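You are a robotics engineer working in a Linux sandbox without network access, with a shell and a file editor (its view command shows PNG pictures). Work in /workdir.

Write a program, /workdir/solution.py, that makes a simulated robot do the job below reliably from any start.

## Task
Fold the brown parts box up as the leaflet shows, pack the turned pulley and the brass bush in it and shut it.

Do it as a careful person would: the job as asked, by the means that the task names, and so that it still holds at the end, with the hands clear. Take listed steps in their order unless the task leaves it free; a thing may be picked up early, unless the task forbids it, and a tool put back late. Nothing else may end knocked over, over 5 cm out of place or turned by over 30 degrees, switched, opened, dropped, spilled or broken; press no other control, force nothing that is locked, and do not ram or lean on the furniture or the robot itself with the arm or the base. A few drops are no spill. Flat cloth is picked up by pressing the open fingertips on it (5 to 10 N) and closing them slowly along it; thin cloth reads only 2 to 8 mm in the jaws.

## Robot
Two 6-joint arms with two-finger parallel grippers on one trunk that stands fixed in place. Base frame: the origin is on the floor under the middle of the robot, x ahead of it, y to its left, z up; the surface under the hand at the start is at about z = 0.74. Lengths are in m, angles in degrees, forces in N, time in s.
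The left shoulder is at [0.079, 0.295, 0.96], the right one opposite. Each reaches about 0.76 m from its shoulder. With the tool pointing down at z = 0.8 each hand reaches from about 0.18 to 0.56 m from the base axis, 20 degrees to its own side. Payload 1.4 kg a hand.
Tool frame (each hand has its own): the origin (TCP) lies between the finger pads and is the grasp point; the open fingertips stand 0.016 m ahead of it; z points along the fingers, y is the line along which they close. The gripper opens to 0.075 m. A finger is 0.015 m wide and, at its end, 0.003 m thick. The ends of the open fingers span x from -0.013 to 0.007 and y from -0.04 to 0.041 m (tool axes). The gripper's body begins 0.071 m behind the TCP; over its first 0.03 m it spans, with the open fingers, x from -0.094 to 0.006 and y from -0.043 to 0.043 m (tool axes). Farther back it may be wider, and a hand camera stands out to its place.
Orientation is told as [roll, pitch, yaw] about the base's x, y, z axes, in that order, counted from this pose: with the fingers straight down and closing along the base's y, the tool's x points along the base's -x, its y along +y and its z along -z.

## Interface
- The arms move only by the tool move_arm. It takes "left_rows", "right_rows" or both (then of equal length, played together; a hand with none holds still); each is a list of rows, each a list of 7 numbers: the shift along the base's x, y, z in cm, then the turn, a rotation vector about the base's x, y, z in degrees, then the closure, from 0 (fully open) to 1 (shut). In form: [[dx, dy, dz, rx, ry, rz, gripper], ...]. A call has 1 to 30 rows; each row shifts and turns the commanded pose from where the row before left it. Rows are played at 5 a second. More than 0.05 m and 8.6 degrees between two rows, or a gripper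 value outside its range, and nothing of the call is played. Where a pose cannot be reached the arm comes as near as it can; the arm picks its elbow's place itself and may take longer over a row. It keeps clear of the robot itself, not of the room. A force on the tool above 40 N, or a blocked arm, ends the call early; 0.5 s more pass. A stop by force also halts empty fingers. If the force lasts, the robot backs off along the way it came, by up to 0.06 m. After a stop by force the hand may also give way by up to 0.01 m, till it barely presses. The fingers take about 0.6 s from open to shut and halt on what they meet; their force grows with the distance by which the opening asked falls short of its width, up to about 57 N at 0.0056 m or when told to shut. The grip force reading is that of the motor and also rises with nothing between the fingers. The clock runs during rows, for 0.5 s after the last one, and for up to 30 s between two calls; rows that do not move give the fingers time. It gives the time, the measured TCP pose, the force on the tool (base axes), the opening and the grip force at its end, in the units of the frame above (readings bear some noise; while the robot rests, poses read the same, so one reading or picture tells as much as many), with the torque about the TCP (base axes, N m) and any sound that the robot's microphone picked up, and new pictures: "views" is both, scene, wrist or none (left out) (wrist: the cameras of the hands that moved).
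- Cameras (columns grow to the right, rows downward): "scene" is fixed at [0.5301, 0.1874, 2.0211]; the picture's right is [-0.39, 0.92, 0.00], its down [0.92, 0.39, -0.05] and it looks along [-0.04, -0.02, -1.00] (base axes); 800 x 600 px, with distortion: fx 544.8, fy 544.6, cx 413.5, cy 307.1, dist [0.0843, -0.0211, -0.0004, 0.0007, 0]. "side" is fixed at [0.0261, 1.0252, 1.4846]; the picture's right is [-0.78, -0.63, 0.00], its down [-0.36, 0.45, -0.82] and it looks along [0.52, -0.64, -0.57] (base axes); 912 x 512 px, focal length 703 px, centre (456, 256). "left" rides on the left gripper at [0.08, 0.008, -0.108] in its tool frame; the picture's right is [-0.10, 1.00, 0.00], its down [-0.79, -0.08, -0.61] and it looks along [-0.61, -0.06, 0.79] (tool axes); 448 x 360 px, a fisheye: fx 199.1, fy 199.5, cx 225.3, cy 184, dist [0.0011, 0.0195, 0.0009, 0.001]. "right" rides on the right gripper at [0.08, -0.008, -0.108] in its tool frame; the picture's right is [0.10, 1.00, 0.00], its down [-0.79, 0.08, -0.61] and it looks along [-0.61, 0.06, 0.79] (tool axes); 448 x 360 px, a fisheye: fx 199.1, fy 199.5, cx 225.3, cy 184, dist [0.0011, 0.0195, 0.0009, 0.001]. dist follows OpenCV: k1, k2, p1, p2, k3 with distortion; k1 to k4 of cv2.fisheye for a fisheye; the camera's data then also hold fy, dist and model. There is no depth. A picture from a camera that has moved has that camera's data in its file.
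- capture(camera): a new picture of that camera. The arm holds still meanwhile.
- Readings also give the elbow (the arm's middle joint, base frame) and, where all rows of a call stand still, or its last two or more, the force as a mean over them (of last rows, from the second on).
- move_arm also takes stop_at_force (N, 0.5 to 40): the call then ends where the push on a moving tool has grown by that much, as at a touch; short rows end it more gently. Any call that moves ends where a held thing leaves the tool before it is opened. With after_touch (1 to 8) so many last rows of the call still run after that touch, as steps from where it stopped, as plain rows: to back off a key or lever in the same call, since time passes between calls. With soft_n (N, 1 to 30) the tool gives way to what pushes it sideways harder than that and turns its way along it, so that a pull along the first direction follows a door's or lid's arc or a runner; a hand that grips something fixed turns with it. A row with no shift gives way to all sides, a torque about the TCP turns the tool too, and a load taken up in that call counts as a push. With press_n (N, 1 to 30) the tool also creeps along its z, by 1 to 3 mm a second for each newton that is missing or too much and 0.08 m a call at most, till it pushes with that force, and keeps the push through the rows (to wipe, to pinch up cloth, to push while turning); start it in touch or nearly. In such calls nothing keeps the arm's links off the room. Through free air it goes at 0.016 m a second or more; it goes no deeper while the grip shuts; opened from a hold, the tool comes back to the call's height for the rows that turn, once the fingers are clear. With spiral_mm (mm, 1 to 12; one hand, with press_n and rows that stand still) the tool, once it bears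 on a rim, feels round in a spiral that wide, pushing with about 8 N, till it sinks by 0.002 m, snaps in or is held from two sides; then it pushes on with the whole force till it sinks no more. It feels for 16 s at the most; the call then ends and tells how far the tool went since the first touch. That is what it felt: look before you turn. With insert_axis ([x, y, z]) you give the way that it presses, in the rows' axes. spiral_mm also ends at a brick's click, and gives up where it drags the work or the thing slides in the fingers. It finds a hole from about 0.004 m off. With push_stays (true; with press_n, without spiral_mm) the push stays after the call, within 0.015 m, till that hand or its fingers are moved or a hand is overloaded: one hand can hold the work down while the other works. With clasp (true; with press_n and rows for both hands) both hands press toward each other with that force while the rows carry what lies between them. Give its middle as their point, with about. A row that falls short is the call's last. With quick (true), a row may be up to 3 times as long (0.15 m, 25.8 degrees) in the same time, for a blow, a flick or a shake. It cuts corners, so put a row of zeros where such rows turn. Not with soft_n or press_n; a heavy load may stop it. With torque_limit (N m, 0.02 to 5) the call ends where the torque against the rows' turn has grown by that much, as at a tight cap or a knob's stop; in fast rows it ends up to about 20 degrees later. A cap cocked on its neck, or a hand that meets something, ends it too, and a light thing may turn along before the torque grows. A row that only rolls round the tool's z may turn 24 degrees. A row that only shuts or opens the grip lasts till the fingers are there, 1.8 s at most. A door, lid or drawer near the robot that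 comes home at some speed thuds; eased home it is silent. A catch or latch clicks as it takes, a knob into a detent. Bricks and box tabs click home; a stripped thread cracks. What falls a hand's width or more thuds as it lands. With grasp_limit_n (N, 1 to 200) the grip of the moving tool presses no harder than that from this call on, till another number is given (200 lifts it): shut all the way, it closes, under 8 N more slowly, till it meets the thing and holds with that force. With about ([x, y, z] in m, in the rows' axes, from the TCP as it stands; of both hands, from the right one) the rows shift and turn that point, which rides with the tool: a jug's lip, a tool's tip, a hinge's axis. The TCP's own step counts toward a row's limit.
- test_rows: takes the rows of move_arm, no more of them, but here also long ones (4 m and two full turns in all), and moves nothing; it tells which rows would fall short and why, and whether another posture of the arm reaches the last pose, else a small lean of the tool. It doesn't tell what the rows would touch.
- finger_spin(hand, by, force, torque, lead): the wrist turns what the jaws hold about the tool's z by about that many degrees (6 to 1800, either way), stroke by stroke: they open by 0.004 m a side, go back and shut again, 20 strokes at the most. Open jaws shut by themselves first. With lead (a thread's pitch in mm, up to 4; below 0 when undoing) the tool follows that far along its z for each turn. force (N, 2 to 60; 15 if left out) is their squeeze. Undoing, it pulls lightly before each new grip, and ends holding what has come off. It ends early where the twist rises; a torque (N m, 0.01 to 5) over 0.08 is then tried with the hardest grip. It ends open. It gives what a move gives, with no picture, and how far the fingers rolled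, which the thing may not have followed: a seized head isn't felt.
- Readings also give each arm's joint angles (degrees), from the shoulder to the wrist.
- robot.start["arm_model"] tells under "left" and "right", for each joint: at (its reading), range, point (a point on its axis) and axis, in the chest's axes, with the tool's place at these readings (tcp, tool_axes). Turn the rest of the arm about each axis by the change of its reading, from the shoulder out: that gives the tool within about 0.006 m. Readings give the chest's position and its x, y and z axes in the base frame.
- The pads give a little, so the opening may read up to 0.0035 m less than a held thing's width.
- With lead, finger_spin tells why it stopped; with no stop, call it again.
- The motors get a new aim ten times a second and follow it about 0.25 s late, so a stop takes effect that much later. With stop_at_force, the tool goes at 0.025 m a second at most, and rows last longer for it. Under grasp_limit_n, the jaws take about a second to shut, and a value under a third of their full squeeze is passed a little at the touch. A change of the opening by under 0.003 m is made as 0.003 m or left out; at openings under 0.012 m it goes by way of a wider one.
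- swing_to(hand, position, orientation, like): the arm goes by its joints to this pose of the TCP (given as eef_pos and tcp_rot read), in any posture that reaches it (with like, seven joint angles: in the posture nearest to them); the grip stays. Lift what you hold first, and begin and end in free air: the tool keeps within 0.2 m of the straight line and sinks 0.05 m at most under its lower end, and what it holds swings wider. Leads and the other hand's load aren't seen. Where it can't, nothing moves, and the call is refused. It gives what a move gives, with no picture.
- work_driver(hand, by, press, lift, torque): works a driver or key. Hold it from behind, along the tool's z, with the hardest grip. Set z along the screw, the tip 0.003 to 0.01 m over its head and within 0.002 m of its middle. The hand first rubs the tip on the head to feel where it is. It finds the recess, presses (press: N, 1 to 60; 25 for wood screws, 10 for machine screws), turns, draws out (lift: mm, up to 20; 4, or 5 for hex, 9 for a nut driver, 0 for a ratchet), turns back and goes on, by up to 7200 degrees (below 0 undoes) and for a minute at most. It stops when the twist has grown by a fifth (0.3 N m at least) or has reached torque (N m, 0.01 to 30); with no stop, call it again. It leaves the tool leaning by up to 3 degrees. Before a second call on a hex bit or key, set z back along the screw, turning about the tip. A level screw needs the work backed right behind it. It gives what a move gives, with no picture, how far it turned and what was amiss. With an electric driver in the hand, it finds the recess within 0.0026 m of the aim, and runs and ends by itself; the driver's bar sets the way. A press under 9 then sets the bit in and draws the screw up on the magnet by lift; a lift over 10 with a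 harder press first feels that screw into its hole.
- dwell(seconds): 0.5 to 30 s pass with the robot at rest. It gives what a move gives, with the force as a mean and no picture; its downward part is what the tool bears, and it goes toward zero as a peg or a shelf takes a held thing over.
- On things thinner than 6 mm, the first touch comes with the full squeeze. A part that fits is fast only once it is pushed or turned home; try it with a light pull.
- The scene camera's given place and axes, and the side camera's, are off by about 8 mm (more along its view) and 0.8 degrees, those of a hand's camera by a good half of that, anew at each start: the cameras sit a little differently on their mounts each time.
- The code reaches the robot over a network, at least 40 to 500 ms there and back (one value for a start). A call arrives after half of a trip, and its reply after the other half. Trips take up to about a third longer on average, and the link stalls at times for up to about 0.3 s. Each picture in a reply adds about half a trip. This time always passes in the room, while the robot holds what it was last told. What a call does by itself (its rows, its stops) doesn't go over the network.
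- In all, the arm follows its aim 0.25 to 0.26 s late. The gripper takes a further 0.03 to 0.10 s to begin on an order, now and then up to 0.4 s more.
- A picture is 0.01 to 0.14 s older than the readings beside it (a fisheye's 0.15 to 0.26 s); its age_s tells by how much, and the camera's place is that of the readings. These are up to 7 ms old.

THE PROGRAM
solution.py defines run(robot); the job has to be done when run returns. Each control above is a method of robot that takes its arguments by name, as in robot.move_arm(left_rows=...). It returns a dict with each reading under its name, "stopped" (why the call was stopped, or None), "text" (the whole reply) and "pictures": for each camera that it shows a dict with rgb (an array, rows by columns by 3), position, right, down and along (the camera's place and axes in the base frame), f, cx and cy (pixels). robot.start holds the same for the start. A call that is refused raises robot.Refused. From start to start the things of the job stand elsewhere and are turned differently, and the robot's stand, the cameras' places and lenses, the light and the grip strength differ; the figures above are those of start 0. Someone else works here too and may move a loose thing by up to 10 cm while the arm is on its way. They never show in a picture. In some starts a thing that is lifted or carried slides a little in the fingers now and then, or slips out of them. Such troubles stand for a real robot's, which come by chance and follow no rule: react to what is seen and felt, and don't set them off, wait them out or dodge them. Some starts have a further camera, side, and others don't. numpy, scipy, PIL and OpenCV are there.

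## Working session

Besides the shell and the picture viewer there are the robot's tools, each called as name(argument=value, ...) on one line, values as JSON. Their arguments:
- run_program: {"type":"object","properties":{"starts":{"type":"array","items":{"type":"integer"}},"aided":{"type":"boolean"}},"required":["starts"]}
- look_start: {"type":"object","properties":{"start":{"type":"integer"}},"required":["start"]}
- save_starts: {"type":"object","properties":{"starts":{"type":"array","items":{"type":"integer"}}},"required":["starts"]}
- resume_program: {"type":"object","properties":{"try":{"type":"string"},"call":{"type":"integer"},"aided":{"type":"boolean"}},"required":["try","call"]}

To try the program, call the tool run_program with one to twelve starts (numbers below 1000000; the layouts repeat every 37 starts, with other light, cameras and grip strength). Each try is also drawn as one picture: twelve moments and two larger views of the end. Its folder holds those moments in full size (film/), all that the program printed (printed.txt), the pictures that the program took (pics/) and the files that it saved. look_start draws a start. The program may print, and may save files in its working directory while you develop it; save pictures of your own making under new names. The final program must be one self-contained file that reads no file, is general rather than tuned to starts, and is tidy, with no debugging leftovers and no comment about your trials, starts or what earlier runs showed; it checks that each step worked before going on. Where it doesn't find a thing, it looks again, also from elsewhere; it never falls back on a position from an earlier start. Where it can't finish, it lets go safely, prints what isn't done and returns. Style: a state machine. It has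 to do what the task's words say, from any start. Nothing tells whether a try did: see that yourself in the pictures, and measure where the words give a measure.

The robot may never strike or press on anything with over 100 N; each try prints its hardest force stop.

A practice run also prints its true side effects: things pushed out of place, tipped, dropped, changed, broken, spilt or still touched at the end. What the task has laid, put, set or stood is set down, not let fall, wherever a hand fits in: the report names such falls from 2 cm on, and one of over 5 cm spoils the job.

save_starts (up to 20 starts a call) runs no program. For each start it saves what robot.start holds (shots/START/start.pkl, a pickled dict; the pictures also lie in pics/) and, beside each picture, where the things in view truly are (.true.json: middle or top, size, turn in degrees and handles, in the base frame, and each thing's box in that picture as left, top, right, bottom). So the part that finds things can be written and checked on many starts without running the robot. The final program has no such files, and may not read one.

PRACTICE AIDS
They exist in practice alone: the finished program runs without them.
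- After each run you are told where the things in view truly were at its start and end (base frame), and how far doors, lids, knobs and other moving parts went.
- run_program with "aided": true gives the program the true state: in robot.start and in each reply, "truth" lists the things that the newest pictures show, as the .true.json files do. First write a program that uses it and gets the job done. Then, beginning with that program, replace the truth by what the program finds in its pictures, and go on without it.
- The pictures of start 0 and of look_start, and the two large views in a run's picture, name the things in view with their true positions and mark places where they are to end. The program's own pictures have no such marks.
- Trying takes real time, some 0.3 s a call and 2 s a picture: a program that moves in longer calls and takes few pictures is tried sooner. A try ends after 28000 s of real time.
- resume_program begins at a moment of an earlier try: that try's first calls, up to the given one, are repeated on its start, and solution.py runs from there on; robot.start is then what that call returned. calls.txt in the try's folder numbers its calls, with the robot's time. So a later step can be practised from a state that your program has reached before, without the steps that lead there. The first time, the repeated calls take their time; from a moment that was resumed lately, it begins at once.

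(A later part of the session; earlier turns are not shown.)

```bash
cd /workdir && cat src/g_plan.py src/h_hands.py
```

```text
# ---------------------------------------------------------------- where to work

Station = namedtuple('Station', 'usual moments card')
WALLED = {name: 90 for name in NAMES if name.endswith(('side', 'ear'))}
ROLLED = {'front wall': 90, 'wall top': 82, 'inner wall': 98}


def stations():
    """For each stage: the box's usual place, the hands' most awkward poses there and the room the card takes."""
    def both(worker, holder, poses):
        return [{worker: pose, other(worker): holder} for pose in poses]

    def folding(folds):
        return [moment for hand, fold in folds.items() for moment in both(hand, fold.holder, fold.key_poses())]

    def facing(sx, sy, angle):
        return min((ear_pinch(sx, sy, angle, flip) for flip in (1, -1)), key=lambda pose: pose.turn[1, 0])

    def swept(angles):
        return np.vstack(placed(grid([0], [0], [-60, -40, -20, 0]), card_points(angles, 40)))

    ears = [moment for sx, sy in product((-1, 1), repeat=2)
            for moment in both(SIDE_NAME[sx], ear_holder(sx, sy), [facing(sx, sy, 0), facing(sx, sy, 145)])]
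    front = (both('right', FRONT.holder, [FRONT.beyond(15, 0), curl(0, 40), curl(66, 40)])
             + both('right', ROLL_HOLDER, [ROLL[0], ROLL[7], astride(9, 0)]))
    lid = (folding({'left': FLAP}) + both('left', TOP_HOLDER, [flap_pinch(0, 55, 30, 50), lid_push(20, 0), lid_push(88, 40)])
           + both('right', BACKSTOP, [Tuck(55, 116).both(), Tuck(90, 90).rear_only(0, 40, NO_FORCE)])
           + [{'right': part_slot(part, PACKING_TILT)} for part in PARTS])
    return {'sides': Station(vec(385, 0, -90), folding(SIDES), card_points({}, 40)),
            'ears': Station(vec(385, 0, -90), ears, card_points({'left side': 90, 'right side': 90}, 40)),
            'front': Station(vec(360, -60, 0), front, swept(WALLED)),
            'wings': Station(vec(285, 0, -90), folding(WINGS), card_points({**WALLED, **ROLLED}, 40)),
            'lid': Station(vec(355, -65, 0), lid, swept({**WALLED, **ROLLED}))}


STATIONS = stations()


def compose(places, offsets):
    """Places after moves that are given in the box frame."""
    return places + dot(about_z(places[..., 2]), offsets[..., None, :])


def push_choices():
    """Pushes of one fingertip on the flat blank's edge: the fingertip's way, and the blank's moves along it."""
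    def covered(out, along):
        return on_blank(BLANK, RIM + out * RIM_OUT + along * cross(Z, RIM_OUT)) >= 0

    free = covered(-4, 11) & covered(-4, -11) & (norm(RIM_OUT) > 0)
    for out, along in product((6, 16, 30), (-12, 0, 12)):
        free &= ~covered(out, along)
    ways, moves, gyration = [], [], 135
    for point, out in zip(RIM[free][::3] * (1, 1, 0), RIM_OUT[free][::3]):
        for slant, length in product((-12, 0, 12), (35, 70, 120, 170)):
            direction, lever = about_z(slant) @ -out, point - BLANK_MIDDLE
            rate = cross(lever, direction)[2] / gyration ** 2 + 1e-6
            pivot = BLANK_MIDDLE + cross(Z, direction) / rate
            turns = np.degrees(np.linspace(0, length, 5) * np.sign(rate) / norm(point - pivot))
            moves.append(pivot - about_z(turns) @ pivot + turns[:, None] * Z)
            ways.append([point + 20 * out, *placed(moves[-1], [point + 4 * out])[:, 0]])
    return np.array(ways), np.array(moves), RIM[free][::5]


class Planner:
    """Chooses places for the box and the parts, and ways to get them there."""

    OFFSETS = grid(span(140, 20), span(180, 20), span(50, 10))
    WAYS, MOVES, EDGE = push_choices()
    STANCES = [(hand, tilt, spin) for tilt in (0, 18, 35) for spin in (0, 65, -65) for hand in HANDS]

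    def __init__(self, rig, room):
        self.rig, self.room = rig, room
        self.places = {}
        for name, station in STATIONS.items():
            places = station.usual + self.OFFSETS
            self.places[name] = places[np.argmin(self.shortfall(name, places) + .04 * distance(self.OFFSETS, 0))]
        self.stances = np.zeros(room.SHAPE, int)
        for bit, (hand, tilt, spin) in enumerate(self.STANCES):
            self.stances |= (self.reach(hand, room.cells, tilt, spin) > 12).reshape(room.SHAPE) << bit

    def reach(self, hand, points, tilt, spin=0):
        """The margin of a hand that faces away from its shoulder with its tip at these points."""
        R = about_z(azimuth(self.rig.arms[hand], points)) @ rotation(-Y * tilt) @ pointing(spin)
        return self.rig.margin(hand, points - R @ TIP, R)[0]

    def margin(self, hand, pose, places):
        R = about_z(places[:, 2]) @ pose.turn
        return self.rig.margin(hand, placed(places, [pose.at])[:, 0] - R @ pose.point, R)

    def shortfall(self, name, places):
        """By how many mm a stage's work lacks room at each of these places."""
        station, reach, apart = STATIONS[name], np.inf, np.inf
        for moment in station.moments:
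            margins, balls = zip(*(self.margin(hand, pose, places) for hand, pose in moment.items()))
            reach = np.minimum(reach, np.min(margins, 0))
            apart = np.minimum(apart, gap_between(*balls)) if len(balls) == 2 else apart
        touched = [pose.at for moment in station.moments for pose in moment.values() if pose.at[2] < 8]
        footing = self.room.on_table(placed(places, touched + [vec(-30, 30), vec(30, 30)])).min(1)
        card = placed(places, station.card)
        trunk = (card[..., 0] - np.where(card[..., 2] > 15, TRUNK_FRONT, 90)).min(1)
        lacks = 12 - reach, 12 - apart, 25 - footing, 20 - self.room.from_leaflet(card).min(1), 15 - trunk
        return sum(np.maximum(lack, 0) for lack in lacks)

    def suits(self, name, place):
        here, there = self.shortfall(name, np.array([place, self.places[name]]))
        return here < there + 8 and distance(place, self.places[name]) < 35

    def push(self, place, goal, parts):
        """The first of a row of pushes that takes the flat blank to a goal: stance, fingertip's way, next place."""
        def leeway(places):
            edge = placed(places, self.EDGE)
            room = [self.room.from_leaflet(edge) - 25, edge[..., 0] - 100, *(norm(edge - at) - 50 for at in parts)]
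            return np.minimum(np.min(room, (0, -1)), self.room.on_table(placed(places, [BLANK_MIDDLE]))[..., 0] - 90)

        beam, firsts, best = place[None], None, (np.inf, None)
        least = min(0, leeway(place) - 3)
        for depth in range(7):
            tips = placed(beam, self.WAYS.reshape(-1, 3)).reshape(len(beam), *self.WAYS.shape)
            stances = np.bitwise_and.reduce(self.room.lookup(self.stances, tips), -1)
            good = (stances > 0) & (self.room.on_table(tips).min(-1) > 15)
            for at in parts:
                good &= norm(tips - at).min(-1) > 55
            origin, choice = np.nonzero(good)
            places = compose(beam[origin, None], self.MOVES[choice][:, [2, 4]])
            cost = distance(places[:, 1], goal) + np.where(leeway(places).min(1) < least, np.inf, 0)
            order = np.argsort(cost)[:np.isfinite(cost).sum()]
            if not len(order):
                break
            keep = order[np.sort(np.unique(np.rint(places[order, 1] / (30, 30, 10)), True, axis=0)[1])[:25]]
            if firsts is None:
                openers = [(stances[0, k], tips[0, k], after) for k, after in zip(choice, places[:, 1])]
            beam, firsts = places[keep, 1], keep if firsts is None else firsts[origin[keep]]
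            best = min(best, (cost[keep[0]] + 20 * depth, firsts[0]), key=lambda entry: entry[0])
            if cost[keep[0]] < 20:
                break
        if best[1] is None:
            raise Setback('there is no way to push the blank')
        bits, way, after = openers[best[1]]
        return self.STANCES[int(bits & -bits).bit_length() - 1], way, after

    def carry(self, place, goal):
        """The grip on a side wall that takes the box farthest toward a goal, and the places on the way."""
        places = way_between(place, goal, int(distance(place, goal) / 12) + 2)
        best = None
        for hand, sx, flip in product(HANDS, (-1, 1), (1, -1)):
            margin = self.margin(hand, wall_pinch(sx, flip), places)[0]
            count = np.cumprod(margin > 3).sum()
            if count > 1 and (best is None or (count, margin[:count].min()) > best[0]):
                best = (count, margin[:count].min()), (hand, sx, flip, places[:count])
        if best is None:
            raise Setback('no hand reaches a side of the box')
        return best[1]

    def work_area(self, place):
        """Points that the card or a fingertip will pass."""
        points = []
        for name, station in STATIONS.items():
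            points += [*placed(way_between(place, self.places[name], 5), station.card),
                       placed(self.places[name], [pose.at for moment in station.moments for pose in moment.values()])]
            place = self.places[name]
        return cKDTree(np.vstack(points) * (1, 1, 0))

    def spot(self, area, origin, tilt, others):
        """A place on the table where a part is out of the way."""
        cells = self.room.cells[(self.room.on_table(self.room.cells) > 40) & (self.room.cells[:, 0] > 210)]
        good = (self.reach('right', cells, tilt) > 12) & (self.reach('right', cells, PACKING_TILT) > 12)
        for at in others:
            good &= norm(cells - at) > 95
        cells = cells[good]
        if not len(cells):
            raise Setback('there is no room for the parts')
        return cells[np.argmax(np.minimum(area.query(cells)[0], 100) + np.minimum(self.room.on_table(cells), 70) / 2
                               - .04 * norm(cells - origin))]


# ---------------------------------------------------------------- looking and handling

class Hands:
    """What the robot can do at the box and with the parts."""

    def __init__(self, robot):
        self.room = Room()
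        self.rig = Rig(robot, self.room)
        self.arms = self.rig.arms
        self.box = Tracker(self.arms)
        self.planner = None
        self.parts = {}

    def go(self, hand, *poses, **options):
        self.rig.move(hand, [in_world(self.box.place, pose) for pose in poses], **options)

    def in_box(self, at):
        return (at - vec(*self.box.place[:2])) @ about_z(self.box.place[2])

    def tip(self, hand, point=TIP):
        return self.in_box(self.arms[hand].measured(point).at)

    def view(self, hand):
        return View(self.rig.picture(hand), self.arms[hand])

    def fly(self, hand, pose, rest=0):
        self.mind_the_box()
        self.rig.fly(hand, pose, rest)

    def park(self, *hands):
        self.mind_the_box()
        for hand in hands:
            self.rig.park(hand)

    def mind_the_box(self):
        if self.box.place is not None:
            self.rig.clutter = np.vstack([self.box.points(), *(at + 20 * Z for at in self.parts.values())])

    def viewpoint(self, hand, at, tilts=(0, 15, 30), spin=0, lean=0):
        """The pose nearest to a world point that the hand can take."""
        arm = self.arms[hand]
        for at in np.linspace(at, vec(arm.root[0] + 220, arm.root[1] * .8, at[2]), 12):
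            for tilt in tilts:
                pose = outward(arm, at, tilt, spin, lean, 0)
                if self.rig.margin_of(hand, pose) > 15:
                    return pose
        raise Setback(f'the {hand} hand has no room to look')

    def look(self, hand, guesses=({},), at=vec(0, 30, 150)):
        """Finds the box from above a point of it, else from other places, else anywhere on the table."""
        views = []
        for shift in (0, 0, 0), (-60, 0, 50), (0, 0, 110):
            target = placed(self.box.place, [at])[0] + shift
            self.fly(hand, self.viewpoint(hand, np.maximum(target, (0, -np.inf, self.box.points()[:, 2].max() + 50))), 3)
            views.append(self.view(hand))
            if self.box.locate(views[-1], guesses):
                return
        last = self.box.place
        for self.box.place in self.box.search(views + [View(self.rig.picture('scene'))]):
            if any(self.box.locate(view, guesses) for view in views):
                return
        self.box.place = last
        raise Setback('the box does not show as expected')

    def approach(self, hand, pose, height=100):
        """Goes above a pose at the box and makes sure from there that the box is still in its place."""
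        before = self.box.place
        self.fly(hand, in_world(before, raised(pose, height)), 3)
        if not self.box.locate(self.view(hand)):
            self.look(hand)
            self.fly(hand, in_world(before, raised(pose, height)))
        if distance(self.box.place, before) > 25:
            raise Setback('the box has been moved')

    def hold(self, hand, pose, force=-18 * Z, height=100):
        self.approach(hand, pose, height)
        self.go(hand, raised(pose, 10, step=20), pose._replace(step=5), pose._replace(force=force), rest=1)
        if norm(self.tip(hand) - pose.at) > 12:
            raise Setback(f'the {hand} hand has no hold on the box')

    def withdraw(self, hand, length=70):
        """Takes the force off and draws the fingers back the way they point."""
        pose = self.arms[hand].aimed()
        self.rig.move(hand, [pose, pose._replace(at=pose.at - length * pose.turn[:, 2], step=15)])

    def let_go(self, hand):
        self.withdraw(hand)
        self.park(hand)

    # -------- moving the box

    def push_blank(self, goal):
        (hand, tilt, spin), way, after = self.planner.push(self.box.place, goal, list(self.parts.values()))
        poses = [outward(self.arms[hand], at, tilt, spin, opening=0)._replace(force=-2.5 * Z, step=10) for at in way]
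        before = self.box.place
        self.park(other(hand))
        self.fly(hand, raised(poses[0], 110), 3)
        if self.box.locate(self.view(hand), calibrate=True) and distance(self.box.place, before) > 12:
            return
        self.rig.move(hand, [raised(poses[0], 12, step=20), raised(poses[0], 0, step=5), *poses], rest=1)
        back = poses[-1]._replace(at=way[-1] + 8 * (way[-2] - way[-1]) / norm(way[-2] - way[-1]))
        self.rig.move(hand, [raised(back, 0), raised(back, 60, step=20)])
        self.box.place, self.box.anchor = after, None
        self.look(hand)

    def carry_box(self, goal):
        hand, sx, flip, places = self.planner.carry(self.box.place, goal)
        self.park(other(hand))
        self.approach(hand, wall_pinch(sx, flip, 40), 80)
        self.go(hand, wall_pinch(sx, flip, 40))
        self.pinch_card(hand, wall_pinch(sx, flip))
        self.rig.move(hand, [in_world(place, wall_pinch(sx, flip, lift=1)) for place in places[1:]], rest=2)
        self.box.place = places[-1]
        self.go(hand, wall_pinch(sx, flip, 25))
        self.go(hand, wall_pinch(sx, flip, 25, 60))
        self.look(hand)

    def pinch_card(self, hand, pose):
        self.go(hand, pose, rest=3)
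        if not 1 < self.arms[hand].opening < 4.5:
            raise Setback(f'the {hand} hand has missed the card')

    def bring_to(self, station):
        """Pushes the flat blank, or carries the box by a side, to where both hands can do a stage's work."""
        for _ in range(14):
            if self.planner.suits(station, self.box.place):
                return
            walled = all(self.box.angles.get(fold.name, 0) > 70 for fold in SIDES.values())
            (self.carry_box if walled else self.push_blank)(self.planner.places[station])
        raise Setback('the box does not get to its place')

    # -------- folding

    def poke(self, hand, fold, top=28, grow=0):
        """Lifts a flat panel by its cut edge till the crease keeps it a little off the table."""
        self.go(hand, fold.beyond(10, 12, step=20), fold.beyond(5, 0), fold.beyond(5, 0, force=-3 * Z),
                fold.beyond(0, 0, force=-3 * Z - 2 * fold.out), fold.beyond(0, 0, force=-4 * Z - 9 * fold.out))
        lead = reached = 0
        for goal in top / 2, top * .8, top, top:
            poses = [fold.poke(angle, np.interp(angle, [10, 30], [9, 6.5]), min(1.5, angle / 15) + lead, grow)
                     for angle in np.linspace(reached, goal, int((goal - reached) / 4) + 2)[1:]]
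            self.go(hand, *poses, rest=1)
            at = self.tip(hand, poses[-1].point)
            radius, angle = fold.polar(at)
            if radius < fold.length - 15:
                self.go(hand, fold.pose(at + 2 * Z, fold.POKE_LEAN), fold.beyond(25, at[2] + 2, step=12))
                return False
            lead, reached = lead + .08 * (goal - angle), goal
        self.rig.wait(4)
        self.go(hand, fold.poke(top, 3, 0, grow), fold.poke(.75 * top, 2, 0, grow), fold.poke(.5 * top, 1, 0, grow),
                fold.beyond(25, .7 * fold.length * sin(top), step=12))
        return True

    def fold_over(self, hand, fold):
        """Folds a panel from where it is far enough over to spring back to its place, and looks at the result."""
        start = self.box.angles.get(fold.name, 0)
        self.park(hand)
        self.hold(other(hand), fold.holder)
        if start < 25:
            self.approach(hand, fold.beyond(10, 0))
            self.poke(hand, fold)
            self.go(hand, fold.beyond(9, 7, fold.lean, step=10), fold.beyond(7, 0, fold.lean, -3 * Z), rest=1)
            start, error = 9, Z * np.clip(self.tip(hand, fold.push(0).point)[2] - .3, -3, 3)
            entry = [fold.beyond(6, 1, fold.lean), fold.push(start, load=0)]
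        else:
            entry, error = [fold.push(start, load=0, gap=15)], 0
            self.approach(hand, entry[0], 60)
        angles = np.r_[np.arange(start, 40, 6), np.arange(max(start, 40), fold.end, 8), fold.end]
        self.go(hand, *(pose._replace(at=pose.at + error) for pose in entry + [fold.push(angle, start) for angle in angles]),
                rest=1)
        self.rig.wait(8)
        self.go(hand, *(fold.push(angle, load=0) for angle in np.linspace(fold.end, .6 * fold.end - 14, 6)))
        self.box.angles[fold.name] = springs_back_to(fold.end)
        self.withdraw(hand, 60)
        self.let_go(other(hand))
        self.look(hand, between({fold.name: (0, 112)}), fold.hinge - 80 * fold.out + 150 * Z)
        return self.box.angles[fold.name]

    def turn_ear(self, sx, sy):
        """Pinches an ear and turns it past its place, with a new grip if the wrist's range ends."""
        hand, name = SIDE_NAME[sx], f'{SIDE_NAME[sx]} {END_NAME[sy]} ear'
        top, end = 148 if sy > 0 else 140, -90
        self.park(hand)
        self.hold(other(hand), ear_holder(sx, sy))
        for _ in range(2):
            start = self.box.angles.get(name, 0)
            angles = np.linspace(start, top, int((top - start) / 4) + 2)
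            counts = {flip: np.cumprod([self.rig.margin_of(hand, in_world(self.box.place, ear_pinch(sx, sy, angle, flip))) > 0
                                        for angle in angles]).sum() for flip in (1, -1)}
            flip = max(counts, key=counts.get)
            end = angles[counts[flip] - 1]
            rest = max(start, springs_back_to(end))
            self.approach(hand, ear_pinch(sx, sy, start, flip, 45), 75)
            self.go(hand, ear_pinch(sx, sy, start, flip, 45))
            self.pinch_card(hand, ear_pinch(sx, sy, start, flip))
            self.go(hand, *(ear_pinch(sx, sy, angle, flip) for angle in np.linspace(start, end, int((end - start) / 7) + 2)),
                    rest=1)
            self.rig.wait(8)
            self.go(hand, *(ear_pinch(sx, sy, angle, flip) for angle in np.linspace(end, rest, int((end - rest) / 7) + 2)),
                    ear_pinch(sx, sy, rest, flip, side=92))
            self.go(hand, ear_pinch(sx, sy, rest, flip, 25, side=90))
            self.go(hand, ear_pinch(sx, sy, rest, flip, 25, 55, side=90))
            self.box.angles[name] = rest
            if end > top - 5:
                break
        self.let_go(other(hand))

    # -------- the parts

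    def spot_part(self, view, part, middle, reach):
        """The part's place if it shows clearly in this view."""
        def allowed(points):
            return (self.room.on_table(points) > 5) & (self.room.from_leaflet(points) > 30)

        at, clarity = find_part(view, part, middle, reach, allowed=allowed)
        return at if clarity > part.clarity else None

    def find(self, part):
        """Looks for a part where it was last seen, then over the table's right half and the box."""
        spots = [self.parts[part.name]] if part.name in self.parts else []
        self.park('left')
        for at in spots + [vec(350, -250), vec(520, -200), vec(400, 0), vec(280, -100)]:
            self.fly('right', self.viewpoint('right', at + Z * max(150, self.box.points()[:, 2].max() + 40)), 3)
            found = self.spot_part(self.view('right'), part, at, 170)
            if found is not None:
                self.parts[part.name] = found
                return found
        self.parts.pop(part.name, None)
        raise Setback(f'the {part.name} is nowhere to be seen')

    def grip_for(self, part, tilts):
        """The pose with the least tilt in which the open fingers come down clear of other things."""
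        at = self.parts[part.name]
        others = np.vstack([self.box.points(), *(place for name, place in self.parts.items() if name != part.name)])
        for tilt in tilts:
            poses = [Pose(at + 4 * Z, pointing(azimuth(self.arms['right'], at) + spin, tilt=tilt), FULL_OPENING, step=8)
                     for spin in (0, 25, -25, 50, -50, 80, -80)]
            poses = [pose for pose in poses if min(self.rig.margin_of('right', raised(pose, z)) for z in (0, 60)) > 5]
            if poses:
                return tilt, max(poses, key=lambda pose: min(45, *(
                    norm(others - pose.at - y * pose.turn[:, 1]).min() for y in (-42, 42))))
        raise Setback(f'the {part.name} is out of reach')

    def pick(self, part, tilts):
        self.find(part)
        for _ in range(4):
            tilt, pose = self.grip_for(part, tilts)
            self.fly('right', raised(pose, 60), 3)
            found = self.spot_part(self.view('right'), part, pose.at, 130)
            if found is not None and norm(found - self.parts[part.name]) < 9:
                break
            self.find(part)
        else:
            raise Setback(f'the {part.name} does not stay in its place')
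        self.rig.move('right', [raised(pose, 25, step=20), pose], rest=1)
        self.rig.move('right', [pose._replace(opening=0)], rest=4)
        if abs(self.arms['right'].opening - part.width) > 5 and abs(self.arms['right'].opening - part.flange) > 3:
            raise Setback(f'the fingers have missed the {part.name}')
        self.rig.carrying = True
        del self.parts[part.name]
        return tilt, pose._replace(opening=0)

    def set_down(self, part, start, end, height):
        """Carries the held part from one world pose to another at a height, and lets it go there."""
        arm = self.arms['right']
        self.rig.move('right', [raised(start, height, step=15)])
        self.rig.move('right', [raised(end, height + start.at[2] - end.at[2], step=25)], rest=1)
        if arm.opening < part.width - 8:
            raise Dropped(f'the {part.name} has slipped out of the fingers')
        self.rig.move('right', [raised(end, 15, step=12), end._replace(force=-1.5 * Z, step=4)], rest=1)
        self.rig.carrying = False
        opening = arm.opening + 12
        self.rig.move('right', [end._replace(opening=opening)], rest=2)
        self.rig.move('right', [raised(end, height, opening=opening, step=15)])
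        self.parts[part.name] = end.at * (1, 1, 0)
```

```bash
cd /workdir && cat src/j_job.py
```

```text
# ---------------------------------------------------------------- the job

class Job(Hands):
    """A state machine: each state does one step, checks it and names the next state. After a setback the hands
    back off and the state begins again from what is seen."""

    TRIES = 5
    GOALS = {'survey': 'the box is not folded, the parts are not packed and the box is not shut',
             'pack': 'the parts are not both packed and the box is not shut',
             'shut': 'the box is not shut'}
    SURVEY = (25, 300, 10), (-35, 310, 10)
    CALIBRATION = ((0, 0, 130, 0, 0, 0), (-40, 40, 90, -15, 50, 15), (-40, -40, 70, 20, 70, -15), (30, 0, 60, 25, -20, 25),
                   (0, 50, 60, -10, -70, -25), (-60, -40, 60, 15, -50, 0), (0, 0, 60, 30, 0, -25))

    def __init__(self, robot):
        super().__init__(robot)
        self.views = [View(robot.start['pictures'][hand], self.arms[hand]) for hand in HANDS]
        self.setbacks, self.undone = Counter(), self.GOALS['survey']
        self.seated, self.packed = False, set()

    def run(self, state='survey'):
        while state != 'done':
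            self.undone = self.GOALS.get(state, self.undone)
            try:
                state = self.enter(state)
            except (Setback, self.rig.robot.Refused) as setback:
                print(f'{state}: {setback}')
                self.setbacks[state] += 1
                self.back_off()
                if self.setbacks[state] >= self.TRIES:
                    print(f'Stopped at the step "{state}": {self.undone}.')
                    return
        print('The box is folded, packed and shut.')

    def enter(self, state):
        return getattr(self, state)()

    def back_off(self):
        """Lets go of everything and takes the hands out of the way."""
        for hand, arm in self.arms.items():
            try:
                pose = arm.measured()
                if self.rig.carrying and hand == 'right' and arm.opening > 20:
                    self.rig.move(hand, [raised(pose, 4 - pose.at[2], opening=0, step=5)], stop_at_force=8)
            except Setback:
                pass
        self.rig.carrying = False
        for hand, arm in self.arms.items():
            try:
                pose = arm.measured()
                opening = pose.opening + 14 if arm.aim.opening < pose.opening - .8 else pose.opening
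                self.rig.move(hand, [pose._replace(opening=min(opening, FULL_OPENING))], rest=3, grasp_limit_n=200)
                if pose.at[2] < 160:
                    self.withdraw(hand)
            except Setback:
                pass
        for hand in HANDS:
            try:
                self.park(hand)
            except Setback:
                pass

    # -------- getting ready

    def survey(self):
        """Looks at the table from high up and finds the flat blank."""
        for hand, arm in self.arms.items():
            side, here = 1 if hand == 'left' else -1, arm.aimed()
            self.rig.move(hand, [raised(here, 295 - here.at[2])])
            for heading, radius, tilt in self.SURVEY[::-1]:
                at = vec(*arm.root[:2], 295) + about_z(side * heading)[:, 0] * radius
                self.rig.fly(hand, outward(arm, at, tilt, opening=0), 3)
                self.views.append(self.view(hand))
        for self.box.place in self.box.search(self.views + [View(self.rig.picture('scene'))]):
            if sum(self.box.locate(view.refresh(), calibrate=True) for view in self.views[::-1]) >= 2:
                self.room.draw([view.refresh() for view in self.views], self.box.place)
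                return 'calibrate'
        self.box.place = None
        raise Setback('the flat blank is nowhere to be seen')

    def study_blank(self, rounds):
        """Looks at the flat blank in many postures, from which the arms' errors follow."""
        for hand in HANDS:
            side = 1 if hand == 'left' else -1
            self.park(other(hand))
            for x, y, z, tilt, spin, lean in rounds:
                at = vec(*self.box.place[:2]) + (x, side * (y + 30), z)
                self.fly(hand, self.viewpoint(hand, at, (tilt, tilt + 12), side * spin, side * lean), 3)
                self.views.append(self.view(hand))
                self.box.locate(self.views[-1], calibrate=True)
            if self.box.lessons[hand] < 3:
                raise Setback(f'the {hand} camera does not see the blank well')

    def calibrate(self):
        self.study_blank(self.CALIBRATION[:4])
        self.room.draw([view.refresh() for view in self.views], self.box.place)
        self.planner = Planner(self.rig, self.room)
        return 'clear'

    def clear(self):
        """Finds the parts and sets them down where the folding won't sweep them away."""
        for part in PARTS:
            seen = (self.spot_part(view, part, vec(400, -120), 280) for view in self.views[::-1] if view.arm.hand == 'right')
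            if part.name not in self.parts and (at := next((at for at in seen if at is not None), None)) is not None:
                self.parts[part.name] = at
        area = self.planner.work_area(self.box.place)
        for part in PARTS:
            at = self.parts[part.name] if part.name in self.parts else self.find(part)
            if area.query(at)[0] < 60 or self.planner.reach('right', at, PACKING_TILT) < 10:
                tilt, start = self.pick(part, (5, 15, 25, 35))
                spot = self.planner.spot(area, start.at, tilt, self.parts.values())
                self.set_down(part, start, outward(self.arms['right'], spot + 4 * Z, tilt, opening=0), 30)
        return 'place'

    def place(self):
        self.park('right')
        self.look('left')
        self.bring_to('sides')
        self.study_blank(self.CALIBRATION[1:])
        return 'sides'

    # -------- the leaflet's steps

    def sides(self):
        for hand, fold in SIDES.items():
            if self.box.angles.get(fold.name, 0) < 83:
                self.bring_to('sides')
                if self.fold_over(hand, fold) < 83:
                    raise Setback(f'the {fold.name} does not stand')
                self.box.angles.update({f'{hand} {end} ear': -20 for end in END_NAME.values()})
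        return 'ears'

    def ears(self):
        for sx, sy in product((1, -1), (-1, 1)):
            name = f'{SIDE_NAME[sx]} {END_NAME[sy]} ear'
            if self.box.angles[name] < 70:
                self.bring_to('ears')
                self.turn_ear(sx, sy)
        return 'front_wall'

    def look_at_front(self):
        guesses = [dict(zip(ROLLED, angles)) for angles in product((0, 20, 40, 60, 90), (0, 20, 45, 80), (0, 40, 95))]
        self.look('right', guesses, vec(-70, -110, 150))
        return [self.box.angles[name] for name in ROLLED]

    def front_wall(self):
        """Lifts the front wall and the inner wall off the table, so that the jaws get round them."""
        self.bring_to('front')
        self.park('right')
        self.hold('left', FRONT.holder)
        if self.box.angles.get('wall top', 0) < 25:
            self.approach('right', FRONT.beyond(10, 0))
            self.poke('right', FRONT, FRONT.end, 4)
            self.box.angles['wall top'] = 41
            if self.look_at_front()[1] < 25:
                raise Setback('the inner wall is still flat')
        if self.box.angles.get('front wall', 0) < 12:
            top = self.box.angles['wall top']
            self.fly('right', in_world(self.box.place, FRONT.beyond(25, 100, FRONT.lean)))
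            self.go('right', FRONT.beyond(20, 20, FRONT.lean, step=12), FRONT.beyond(11, 3, FRONT.lean),
                    *(curl(angle, top) for angle in (0, 10, 20, 30, 40, 50, 60, 66)))
            self.rig.wait(3)
            self.go('right', curl(66, top)._replace(at=curl(66, top).at + (0, -80, 5), force=NO_FORCE, step=15))
            self.box.angles['front wall'] = 20
            if self.look_at_front()[0] < 12:
                raise Setback('the front wall is still flat')
        self.withdraw('left')
        return 'roll'

    def roll(self):
        """Rolls the inner wall over the ears and presses its tabs into their slots."""
        self.bring_to('front')
        self.hold('left', ROLL_HOLDER)
        if self.box.angles['front wall'] < 80:
            entry = roll(25, 0, 30, 60, load=0)
            self.fly('right', in_world(self.box.place, entry._replace(at=entry.at + (0, -30, 80))))
            self.go('right', entry._replace(at=entry.at + (0, -30, 20), step=15), raised(entry, 10, step=10))
            for pose in ROLL:
                self.go('right', pose)
            self.go('right', astride(28, 28, 3), astride(20, 33, 2), astride(9, 36), rest=1)
            for opening in 30, 26, 22, 18, 14, 8, 0:
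                self.go('right', astride(9, opening), rest=3)
            self.rig.wait(3)
            self.box.angles.update(ROLLED)
            self.go('right', astride(9, 24), rest=2)
        else:
            self.approach('right', astride(22, 24), 80)
        self.rig.heard = ''
        self.go('right', astride(22, 24), rest=1)
        self.go('right', astride(22, 0), rest=5, grasp_limit_n=10)
        for height, force in (22, 5), (20, 10), (18, 14), (16, 18), (14, 22):
            self.go('right', astride(height, 0, force=-force * Z), rest=2)
            if self.rig.heard.count('click') >= 2 or self.tip('right')[2] < 11:
                break
        height = self.tip('right')[2]
        self.go('right', astride(height, 0), rest=1)
        self.go('right', astride(height, 24), rest=2, grasp_limit_n=200)
        self.go('right', astride(90, 24)._replace(step=15))
        self.seated = self.seated or 'click' in self.rig.heard
        self.let_go('left')
        if self.look_at_front()[0] < 80 or not self.seated:
            raise Setback('the tabs have not clicked home')
        self.box.angles.update(ROLLED)
        return 'wings'

    def wings(self):
        """The lid's wings and flap are creased while the lid still lies on the table, which backs them."""
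        for hand, fold in WINGS.items():
            if self.box.angles.get(fold.name, 0) < 86:
                self.bring_to('wings')
                if self.fold_over(hand, fold) < 86:
                    raise Setback(f'the {fold.name} does not stand')
        return 'flap'

    def flap(self):
        self.bring_to('lid')
        if self.fold_over('left', FLAP) < 40:
            raise Setback('the flap does not stand')
        return 'back_wall'

    def look_at_lid(self):
        self.look('left', between({'back wall': (0, 96), 'lid': (0, 96)}, 8), vec(-120, 80, 200))
        return self.box.angles['back wall'], self.box.angles['lid']

    def hold_wall_top(self):
        self.park('left')
        self.hold('right', TOP_HOLDER, vec(0, 2, -12), 60)

    def raise_back_wall(self):
        """Pushes the lid from behind till the back wall stands."""
        wall, lid = self.box.angles['back wall'], max(0, self.box.angles.get('lid', 0))
        self.fly('left', in_world(self.box.place, raised(lid_push(wall, lid, gap=35), 70)))
        self.go('left', lid_push(wall, lid, gap=20),
                *(lid_push(angle, lid, .7) for angle in np.linspace(wall, WALL_UP, int(abs(WALL_UP - wall) / 10) + 2)), rest=1)
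        return lid

    def back_wall(self):
        self.bring_to('lid')
        self.hold_wall_top()
        if self.box.angles.get('back wall', 0) < 12:
            flap = self.box.angles['flap']
            self.approach('left', flap_pinch(0, flap, 30, 50), 50)
            self.go('left', flap_pinch(0, flap, 30, 50), flap_pinch(0, flap, 30))
            self.pinch_card('left', flap_pinch(0, flap, 0))
            self.go('left', *(flap_pinch(angle, flap, 0) for angle in np.linspace(0, 55, 6)), rest=1)
            self.rig.wait(6)
            self.go('left', *(flap_pinch(angle, flap, 0) for angle in np.linspace(55, 26, 4)))
            self.go('left', flap_pinch(26, flap, 30))
            self.go('left', flap_pinch(26, flap, 30, 50))
            self.box.angles['back wall'] = 20
        lid = self.raise_back_wall()
        self.rig.wait(6)
        self.go('left', *(lid_push(angle, lid) for angle in (80, 70, 60, 50)), lid_push(45, lid, gap=25))
        self.box.angles['back wall'] = springs_back_to(WALL_UP)
        self.let_go('right')
        if self.look_at_lid()[0] < 35:
            raise Setback('the back wall does not stay up')
        return 'pack'

    def inside(self, at):
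        return bool(np.all(abs(self.in_box(at)[:2]) < (75, 45)))

    def pack(self):
        for part in PARTS:
            if part.name not in self.packed:
                self.bring_to('lid')
                self.park('left')
                self.look('right')
                if not self.inside(self.find(part)):
                    tilt, start = self.pick(part, (PACKING_TILT, 5, 22))
                    self.set_down(part, start, in_world(self.box.place, part_slot(part, tilt)), 80)
                    if not self.inside(self.find(part)):
                        raise Setback(f'the {part.name} is not in the box')
                self.packed.add(part.name)
                del self.parts[part.name]
        return 'shut'

    def shut(self):
        """The left hand brings the lid over and then backs the box; the right one tucks the flap in."""
        self.park('right')
        self.look_at_lid()
        self.bring_to('lid')
        self.hold_wall_top()
        lid = self.raise_back_wall()
        self.go('left', *(lid_push(WALL_UP, angle, 1.5) for angle in np.linspace(lid, max(lid, 40), 5)), rest=1)
        self.go('right', TOP_HOLDER, *(TOP_HOLDER._replace(at=vec(0, y, z)) for y, z in ((-62, 66), (-160, 70))))
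        self.go('left', *(lid_push(90, angle, 1.5) for angle in (48, 55, 60)), rest=1)
        flap = self.box.angles['flap']
        self.go('right', jaws(vec(0, -140, 130), 38, 58, step=25), Tuck(55, flap).front_only(38, 58, 20),
                Tuck(55, flap).front_only(38, 58), Tuck(55, max(68, flap + 8)).front_only(38, 58), rest=1)
        self.go('left', lid_push(90, 60, gap=20), lid_push(90, 60)._replace(at=vec(0, 100, 125)),
                BACKSTOP._replace(at=vec(0, 100, 70)), BACKSTOP._replace(at=vec(0, 85, 6), step=20),
                raised(BACKSTOP, 3, step=8), BACKSTOP._replace(step=5), BACKSTOP._replace(force=-15 * Z), rest=1)
        self.tuck()
        self.go('left', BACKSTOP._replace(at=vec(0, 66, 2)), BACKSTOP._replace(at=vec(0, 130, 60)))
        self.rig.wait(8)
        self.withdraw('right')
        self.box.angles.update({'back wall': 89, 'lid': 91, 'flap': 88})
        self.park('right')
        return 'check'

    def tuck(self):
        correction = np.zeros(3)
        bending = [Tuck(lid, flap).front_only(lean, opening) for lid, flap, lean, opening in (
            (54, 72, 36, 58), (53, 80, 32, 54), (52, 90, 28, 50), (52, 100, 25, 46), (53, 110, 24, 42))]
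        lowering = [[Tuck(*angles).both() for angles in stage]
                    for stage in ([(55, 116)], [(59, 116), (63, 116)], [(66, 115), (70, 112)])]
        entering = [[Tuck(72, 108).both()]] + [[Tuck(lid, 90).rear_only(lean, opening, vec(0, *force))] for lid, lean, opening, force in (
            (73, 28, 41, (2, -2)), (75, 22, 43, (1, -3)), (77, 16, 46, (0, -3)), (79, 10, 48, (0, -3)))]
        for number, stage in enumerate([bending, *lowering, *entering]):
            self.go('right', *(pose._replace(at=pose.at + correction) for pose in stage), rest=1)
            lag = stage[-1].at - self.tip('right')
            if number <= len(lowering):
                correction += np.clip(lag * (0, .5, .5), -3, 3)
        if lag[2] < -6:
            raise Setback('the flap has not gone in')
        self.go('right', *(Tuck(lid, 90).rear_only(lean, opening, -force * Z) for lid, lean, opening, force in (
            (84, 4, 43, 3), (90, 0, 42, 4), (90, 0, 42, 7))), rest=2)

    def check(self):
        if sum(self.look_at_lid()) < 172:
            self.setbacks['shut'] += 1
            if self.setbacks['shut'] < self.TRIES:
                return 'shut'
            raise Setback('the lid does not stay shut')
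        self.park(*HANDS)
        return 'done'


def run(robot):
    Job(robot).run()
```

```bash
cd /workdir && ls . w runs | head -150; ls runs/060_start10; cat w/geo.py | head -60; cat w/o; head -c 3000 shots/0/pics/*scene*.true.json
```

```text
.:
build
pics
runs
shots
solution.py
src
start0
w

runs:
003_start0
004_start10
005_start10
006_start0
007_start10
008_start10
009_start10
010_start10
011_start10
012_start10
013_start10
014_start10
015_start10
016_start10
017_start10
018_start10
019_start10
020_start10
021_start10
022_start10
023_start10
024_start10
025_start10
026_start10
027_start10
028_start10
029_start10
030_start10
031_start10
032_start10
033_start10
034_start10
035_start10
036_start10
037_start10
038_start10
039_start10
040_start10
041_start10
042_start10
043_start10
044_start10
045_start10
046_start10
047_start10
048_start10
049_start10
050_start10
051_start10
052_start10
053_start10
054_start10
055_start10
056_start10
057_start10
058_start10
059_start10
060_start10

w:
__pycache__
blank0.png
cal10.pkl
cam.py
collfit.py
core.py
dry.py
fit.py
geo.py
leaf0.png
lib.py
m.png
o
oo
ops.py
prog.py
rect.py
scenes0.png
scenes1.png
scenes2.png
scenes3.png
t1.py
t2.py
t3.py
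t4.py
t5.py
t6.py
t7.py
t8.py
t9.py
top.py
top0.png
top1.png
calls.txt
film
film.png
out.txt
printed.txt
solution.py
import json,glob,numpy as np,collections
acc=collections.defaultdict(list)
def things(i):
    T={}
    for f in glob.glob(f'/workdir/shots/{i}/pics/*.true.json'):
        for t in json.load(open(f))['things']: T[t['name']]=t
    return T
def frame(T):
    b=T['brown parts box']; c=np.array(b['centre'][:2]); y=np.radians(b['yaw'])
    ns=[n for n in ('lid','inner wall','back wall','wall top','front wall','tuck flap') if 'brown parts box '+n in T]
    P=np.array([T['brown parts box '+n]['centre'][:2] for n in ns]+[c])
    u,s,v=np.linalg.svd(P-P.mean(0)); Y=v[0]
    if Y@np.array([-np.sin(y),np.cos(y)])<0: Y=-Y
    return c,np.array([[Y[1],-Y[0]],Y])
if __name__=='__main__':
  for i in range(37):
    T=things(i); c,R=frame(T)
    for n,t in T.items():
        if n.startswith('brown'):
            for k in ('centre','pivot','top'):
                if k in t: acc[n,k].append(np.r_[R@(np.array(t[k][:2])-c),t[k][2]])
            if 'handles' in t: acc[n,'h'].append(np.r_[R@(np.array(t['handles'][0][:2])-c),0])
            if 'axis' in t: acc[n,'ax'].append(np.r_[R@(np.array(t['axis'][:2])),0]/1000)
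  for k,v in acc.items(): print(k[0][16:],k[1],len(v),np.round(np.mean(v,0)*1000,1))
  names=set()
  for i in range(40): names|=set(things(i))
  print([n for n in names if not n.startswith('brown')])
  import pickle
  for i in range(37):
    s=pickle.load(open(f'/workdir/shots/{i}/start.pkl','rb')); T=things(i); l=T.get('leaflet')
    p=s['pictures']['scene']
    print(i,p['position'],round(p['f']),p['rgb'].shape[:2],l and (l['centre'][:2],l['yaw']), s['chest position'])
#!/bin/bash
cd /workdir; for d in $(ls -d runs/* | tail -${1:-1}); do echo "== $d"; cut -c1-210 $d/out.txt; tail -8 $d/printed.txt; done; date
d=$(ls -d runs/* | tail -1); grep SAVED $d/out.txt | while read a n t; do echo "$n: call $(grep " $t s" $d/calls.txt | head -1)"; done
{"time_s": 0.0, "things": [{"name": "brown parts box", "centre": [0.43, 0.181, 0.741], "size": [0.183, 0.123, 0.003], "yaw": -91.0, "tilt": 0, "foot_top_z": [0.74, 0.743], "box": [384, 261, 475, 339]}, {"name": "turned pulley", "centre": [0.38, -0.016, 0.748], "size": [0.056, 0.056, 0.017], "yaw": 135.0, "tilt": 0, "foot_top_z": [0.74, 0.757], "box": [348, 236, 373, 261]}, {"name": "brown parts box inside", "top": [0.432, 0.181, 0.743], "size": [0.156, 0.086], "yaw": -91.0}, {"name": "brass bush", "centre": [0.573, -0.073, 0.749], "size": [0.048, 0.048, 0.018], "yaw": -154.0, "tilt": 0, "foot_top_z": [0.74, 0.758], "box": [297, 305, 318, 326]}, {"name": "brown parts box front wall", "centre": [0.34, 0.182, 0.741], "moves": "turns", "axis": [0.01, 1.0, 0.0], "pivot": [0.369, 0.181, 0.741], "now": -0.0, "shut_open": [90.0, 0.0], "box": [405, 238, 450, 270]}, {"name": "brown parts box wall top", "centre": [0.307, 0.182, 0.741], "moves": "turns", "axis": [0.01, 1.0, 0.0], "pivot": [0.311, 0.182, 0.741], "now": -0.0, "shut_open": [90.0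, 0.0], "box": [415, 236, 451, 253]}, {"name": "brown parts box inner wall", "centre": [0.275, 0.183, 0.741], "handles": [[0.255, 0.183, 0.741]], "moves": "turns", "axis": [0.01, 1.0, 0.0], "pivot": [0.304, 0.182, 0.741], "now": -0.0, "shut_open": [90.0, 0.0], "box": [417, 215, 460, 251]}, {"name": "brown parts box left front ear", "centre": [0.344, 0.302, 0.741], "handles": [[0.322, 0.291, 0.741]], "moves": "turns", "axis": [0.01, 1.0, 0.0], "pivot": [0.374, 0.303, 0.741], "now": -0.0, "shut_open": [90.0, 0.0], "box": [479, 276, 504, 301]}, {"name": "brown parts box left side", "centre": [0.432, 0.301, 0.741], "moves": "turns", "axis": [1.0, -0.01, 0.0], "pivot": [0.432, 0.272, 0.741], "now": -0.0, "shut_open": [90.0, 0.0], "box": [456, 293, 499, 348]}, {"name": "brown parts box right front ear", "centre": [0.341, 0.061, 0.741], "handles": [[0.319, 0.066, 0.741]], "moves": "turns", "axis": [0.01, 1.0, 0.0], "pivot": [0.37, 0.06, 0.741], "now": -0.0, "shut_open": [90.0, 0.0], "box": [383, 232, 413, 261]}, {"name": "brown parts box right side", "centre": [0.429, 0.06, 0.741], "moves": "turns", "axis": [-1.0, 0.01, 0.0], "pivot": [0.429, 0.089, 0.741], "now": -0.0, "shut_open": [90.0, 0.0], "box": [362, 252, 404, 307]}, {"name": "brown parts box back wall", "centre": [0.521, 0.179, 0.741], "moves": "turns", "axis": [-0.01, -1.0, 0.0], "pivot": [0.492, 0.18, 0.741], "now": -0.0, "shut_open": [90.0, 0.0], "box": [374, 309, 456, 362]}, {"name": "brown parts box left back ear", "centre": [0.52, 0.3, 0.741], "handles": [[0.542, 0.288, 0.741]], "moves": "turns", "axis": [-0.01, -1.0, 0.0], "pivot": [0.49, 0.301, 0.741], "now": 0.0, "shut_open": [90.0, 0.0], "box": [448, 338, 479, 369]}, {"name": "brown parts box right back ear", "centre": [0.516, 0.059, 0.741], "handles": [[0.539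, 0.063, 0.741]], "moves": "turns", "axis": [-0.01, -1.0, 0.0], "pivot": [0.487, 0.059, 0.741], "now": 0.0, "shut_open": [90.0, 0.0], "box": [356, 298, 
```

```bash
cd /workdir && cat w/dry.py; cat w/t9.py; grep -n "truth" w/core.py w/ops.py | head -20; head -20 runs/060_start10/calls.txt; cat runs/060_start10/printed.txt | head
```

```text
import sys,os,re
sys.path.insert(0,'/workdir/w'); os.chdir('/tmp')
import core,ops,numpy as np
class Dry:
    start={}
    def dwell(s,**k): return None
def play(s,paths,rest=0,views='none',ff=1,**k):
    for h,p in paths.items():
        for st in p: s.arm[h].row(*st)
        s.arm[h].q=s.arm[h].aim.copy(); s.arm[h].opening=.0752*(1-s.arm[h].grip)
    s.last=dict(time=0,text='',stopped=None); return s.last
ops._play=play; core.Rig.took=lambda s,r:None; core.Rig.cap=lambda s,c:None; core.Rig.save=lambda s,n:print('--',n); core.Rig.show=lambda *a:None; core.Rig.ang=lambda *a:None; ops.tru=lambda g:None
ns={}; exec(open('/workdir/solution.py').read(),ns); ns['run'](Dry())
import sys,pickle,time; sys.path.insert(0,'/workdir/w')
from prog import *
import geo
ims=[]; out=[]
for i in range(37):
    s=pickle.load(open(f'/workdir/shots/{i}/start.pkl','rb')); T=geo.things(i); b=T['brown parts box']; true=np.r_[np.array(b['centre'][:2])*1e3,b['yaw']]
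    V={k:View(p) for k,p in s['pictures'].items() if k!='side'}
    r=Room(); r.views=list(V.values()); r.draw(true)
    g=grid(np.arange(900,99,-5),np.arange(890,-751,-5),[0]); v=V['scene']
    im=np.clip(sample(v.rgb,v.project(g)).reshape(161,-1,3)[...,::-1]*110,0,255).astype(np.uint8).copy()
    for m,c in ((r.on_table(g)>5,(0,255,0)),(r.from_leaflet(g)<5,(0,0,255))):
        cv2.drawContours(im,cv2.findContours(m.reshape(161,-1).astype(np.uint8),cv2.RETR_LIST,cv2.CHAIN_APPROX_NONE)[0],-1,c,1)
    cv2.putText(im,str(i),(5,25),0,0.7,(0,255,255),2); ims.append(im)
    o=[]
    for p,n in zip(PARTS,('turned pulley','brass bush')):
        for k in ('scene','right'):
            at,c=find_part(V[k],p,vec(400,-100),300,allowed=lambda q:(r.on_table(q)>15)&(r.from_leaflet(q)>30))
            o.append('%d/%.2f'%(norm(at[:2]-np.array(T[n]['centre'][:2])*1e3),c))
    out.append(f'{i}: '+' '.join(o))
ims+=[ims[0]*0]*3
cv2.imwrite('w/m.png',np.vstack([np.hstack(ims[r*5:r*5+5]) for r in range(8)])); print(' | '.join(out))
w/core.py:134:        s.truth(r)
w/core.py:135:    def truth(s,r):
w/core.py:136:        for t in r.get('truth',[]):
w/core.py:144:        r=s.r.capture(camera=c); s.log.append(dict(r,arms={h:(a.q,a.aim,a.push.copy(),a.play,a.cmd) for h,a in s.arm.items()},box=s.box.copy())); s.truth(r); return r['pictures'][c]
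w/core.py:210:    """box pose from truth"""
1 2.3 s move_arm
2 4.4 s move_arm
3 7.2 s move_arm
4 10.7 s move_arm
5 13.9 s move_arm
6 18.4 s move_arm
7 21.9 s move_arm
8 24.4 s move_arm
9 28.0 s move_arm
10 30.9 s move_arm
11 34.2 s move_arm
12 38.0 s move_arm
13 41.7 s move_arm
14 44.6 s move_arm
15 49.5 s move_arm
16 52.9 s move_arm
17 55.4 s move_arm
18 58.7 s move_arm
19 61.8 s move_arm
20 66.0 s move_arm
```

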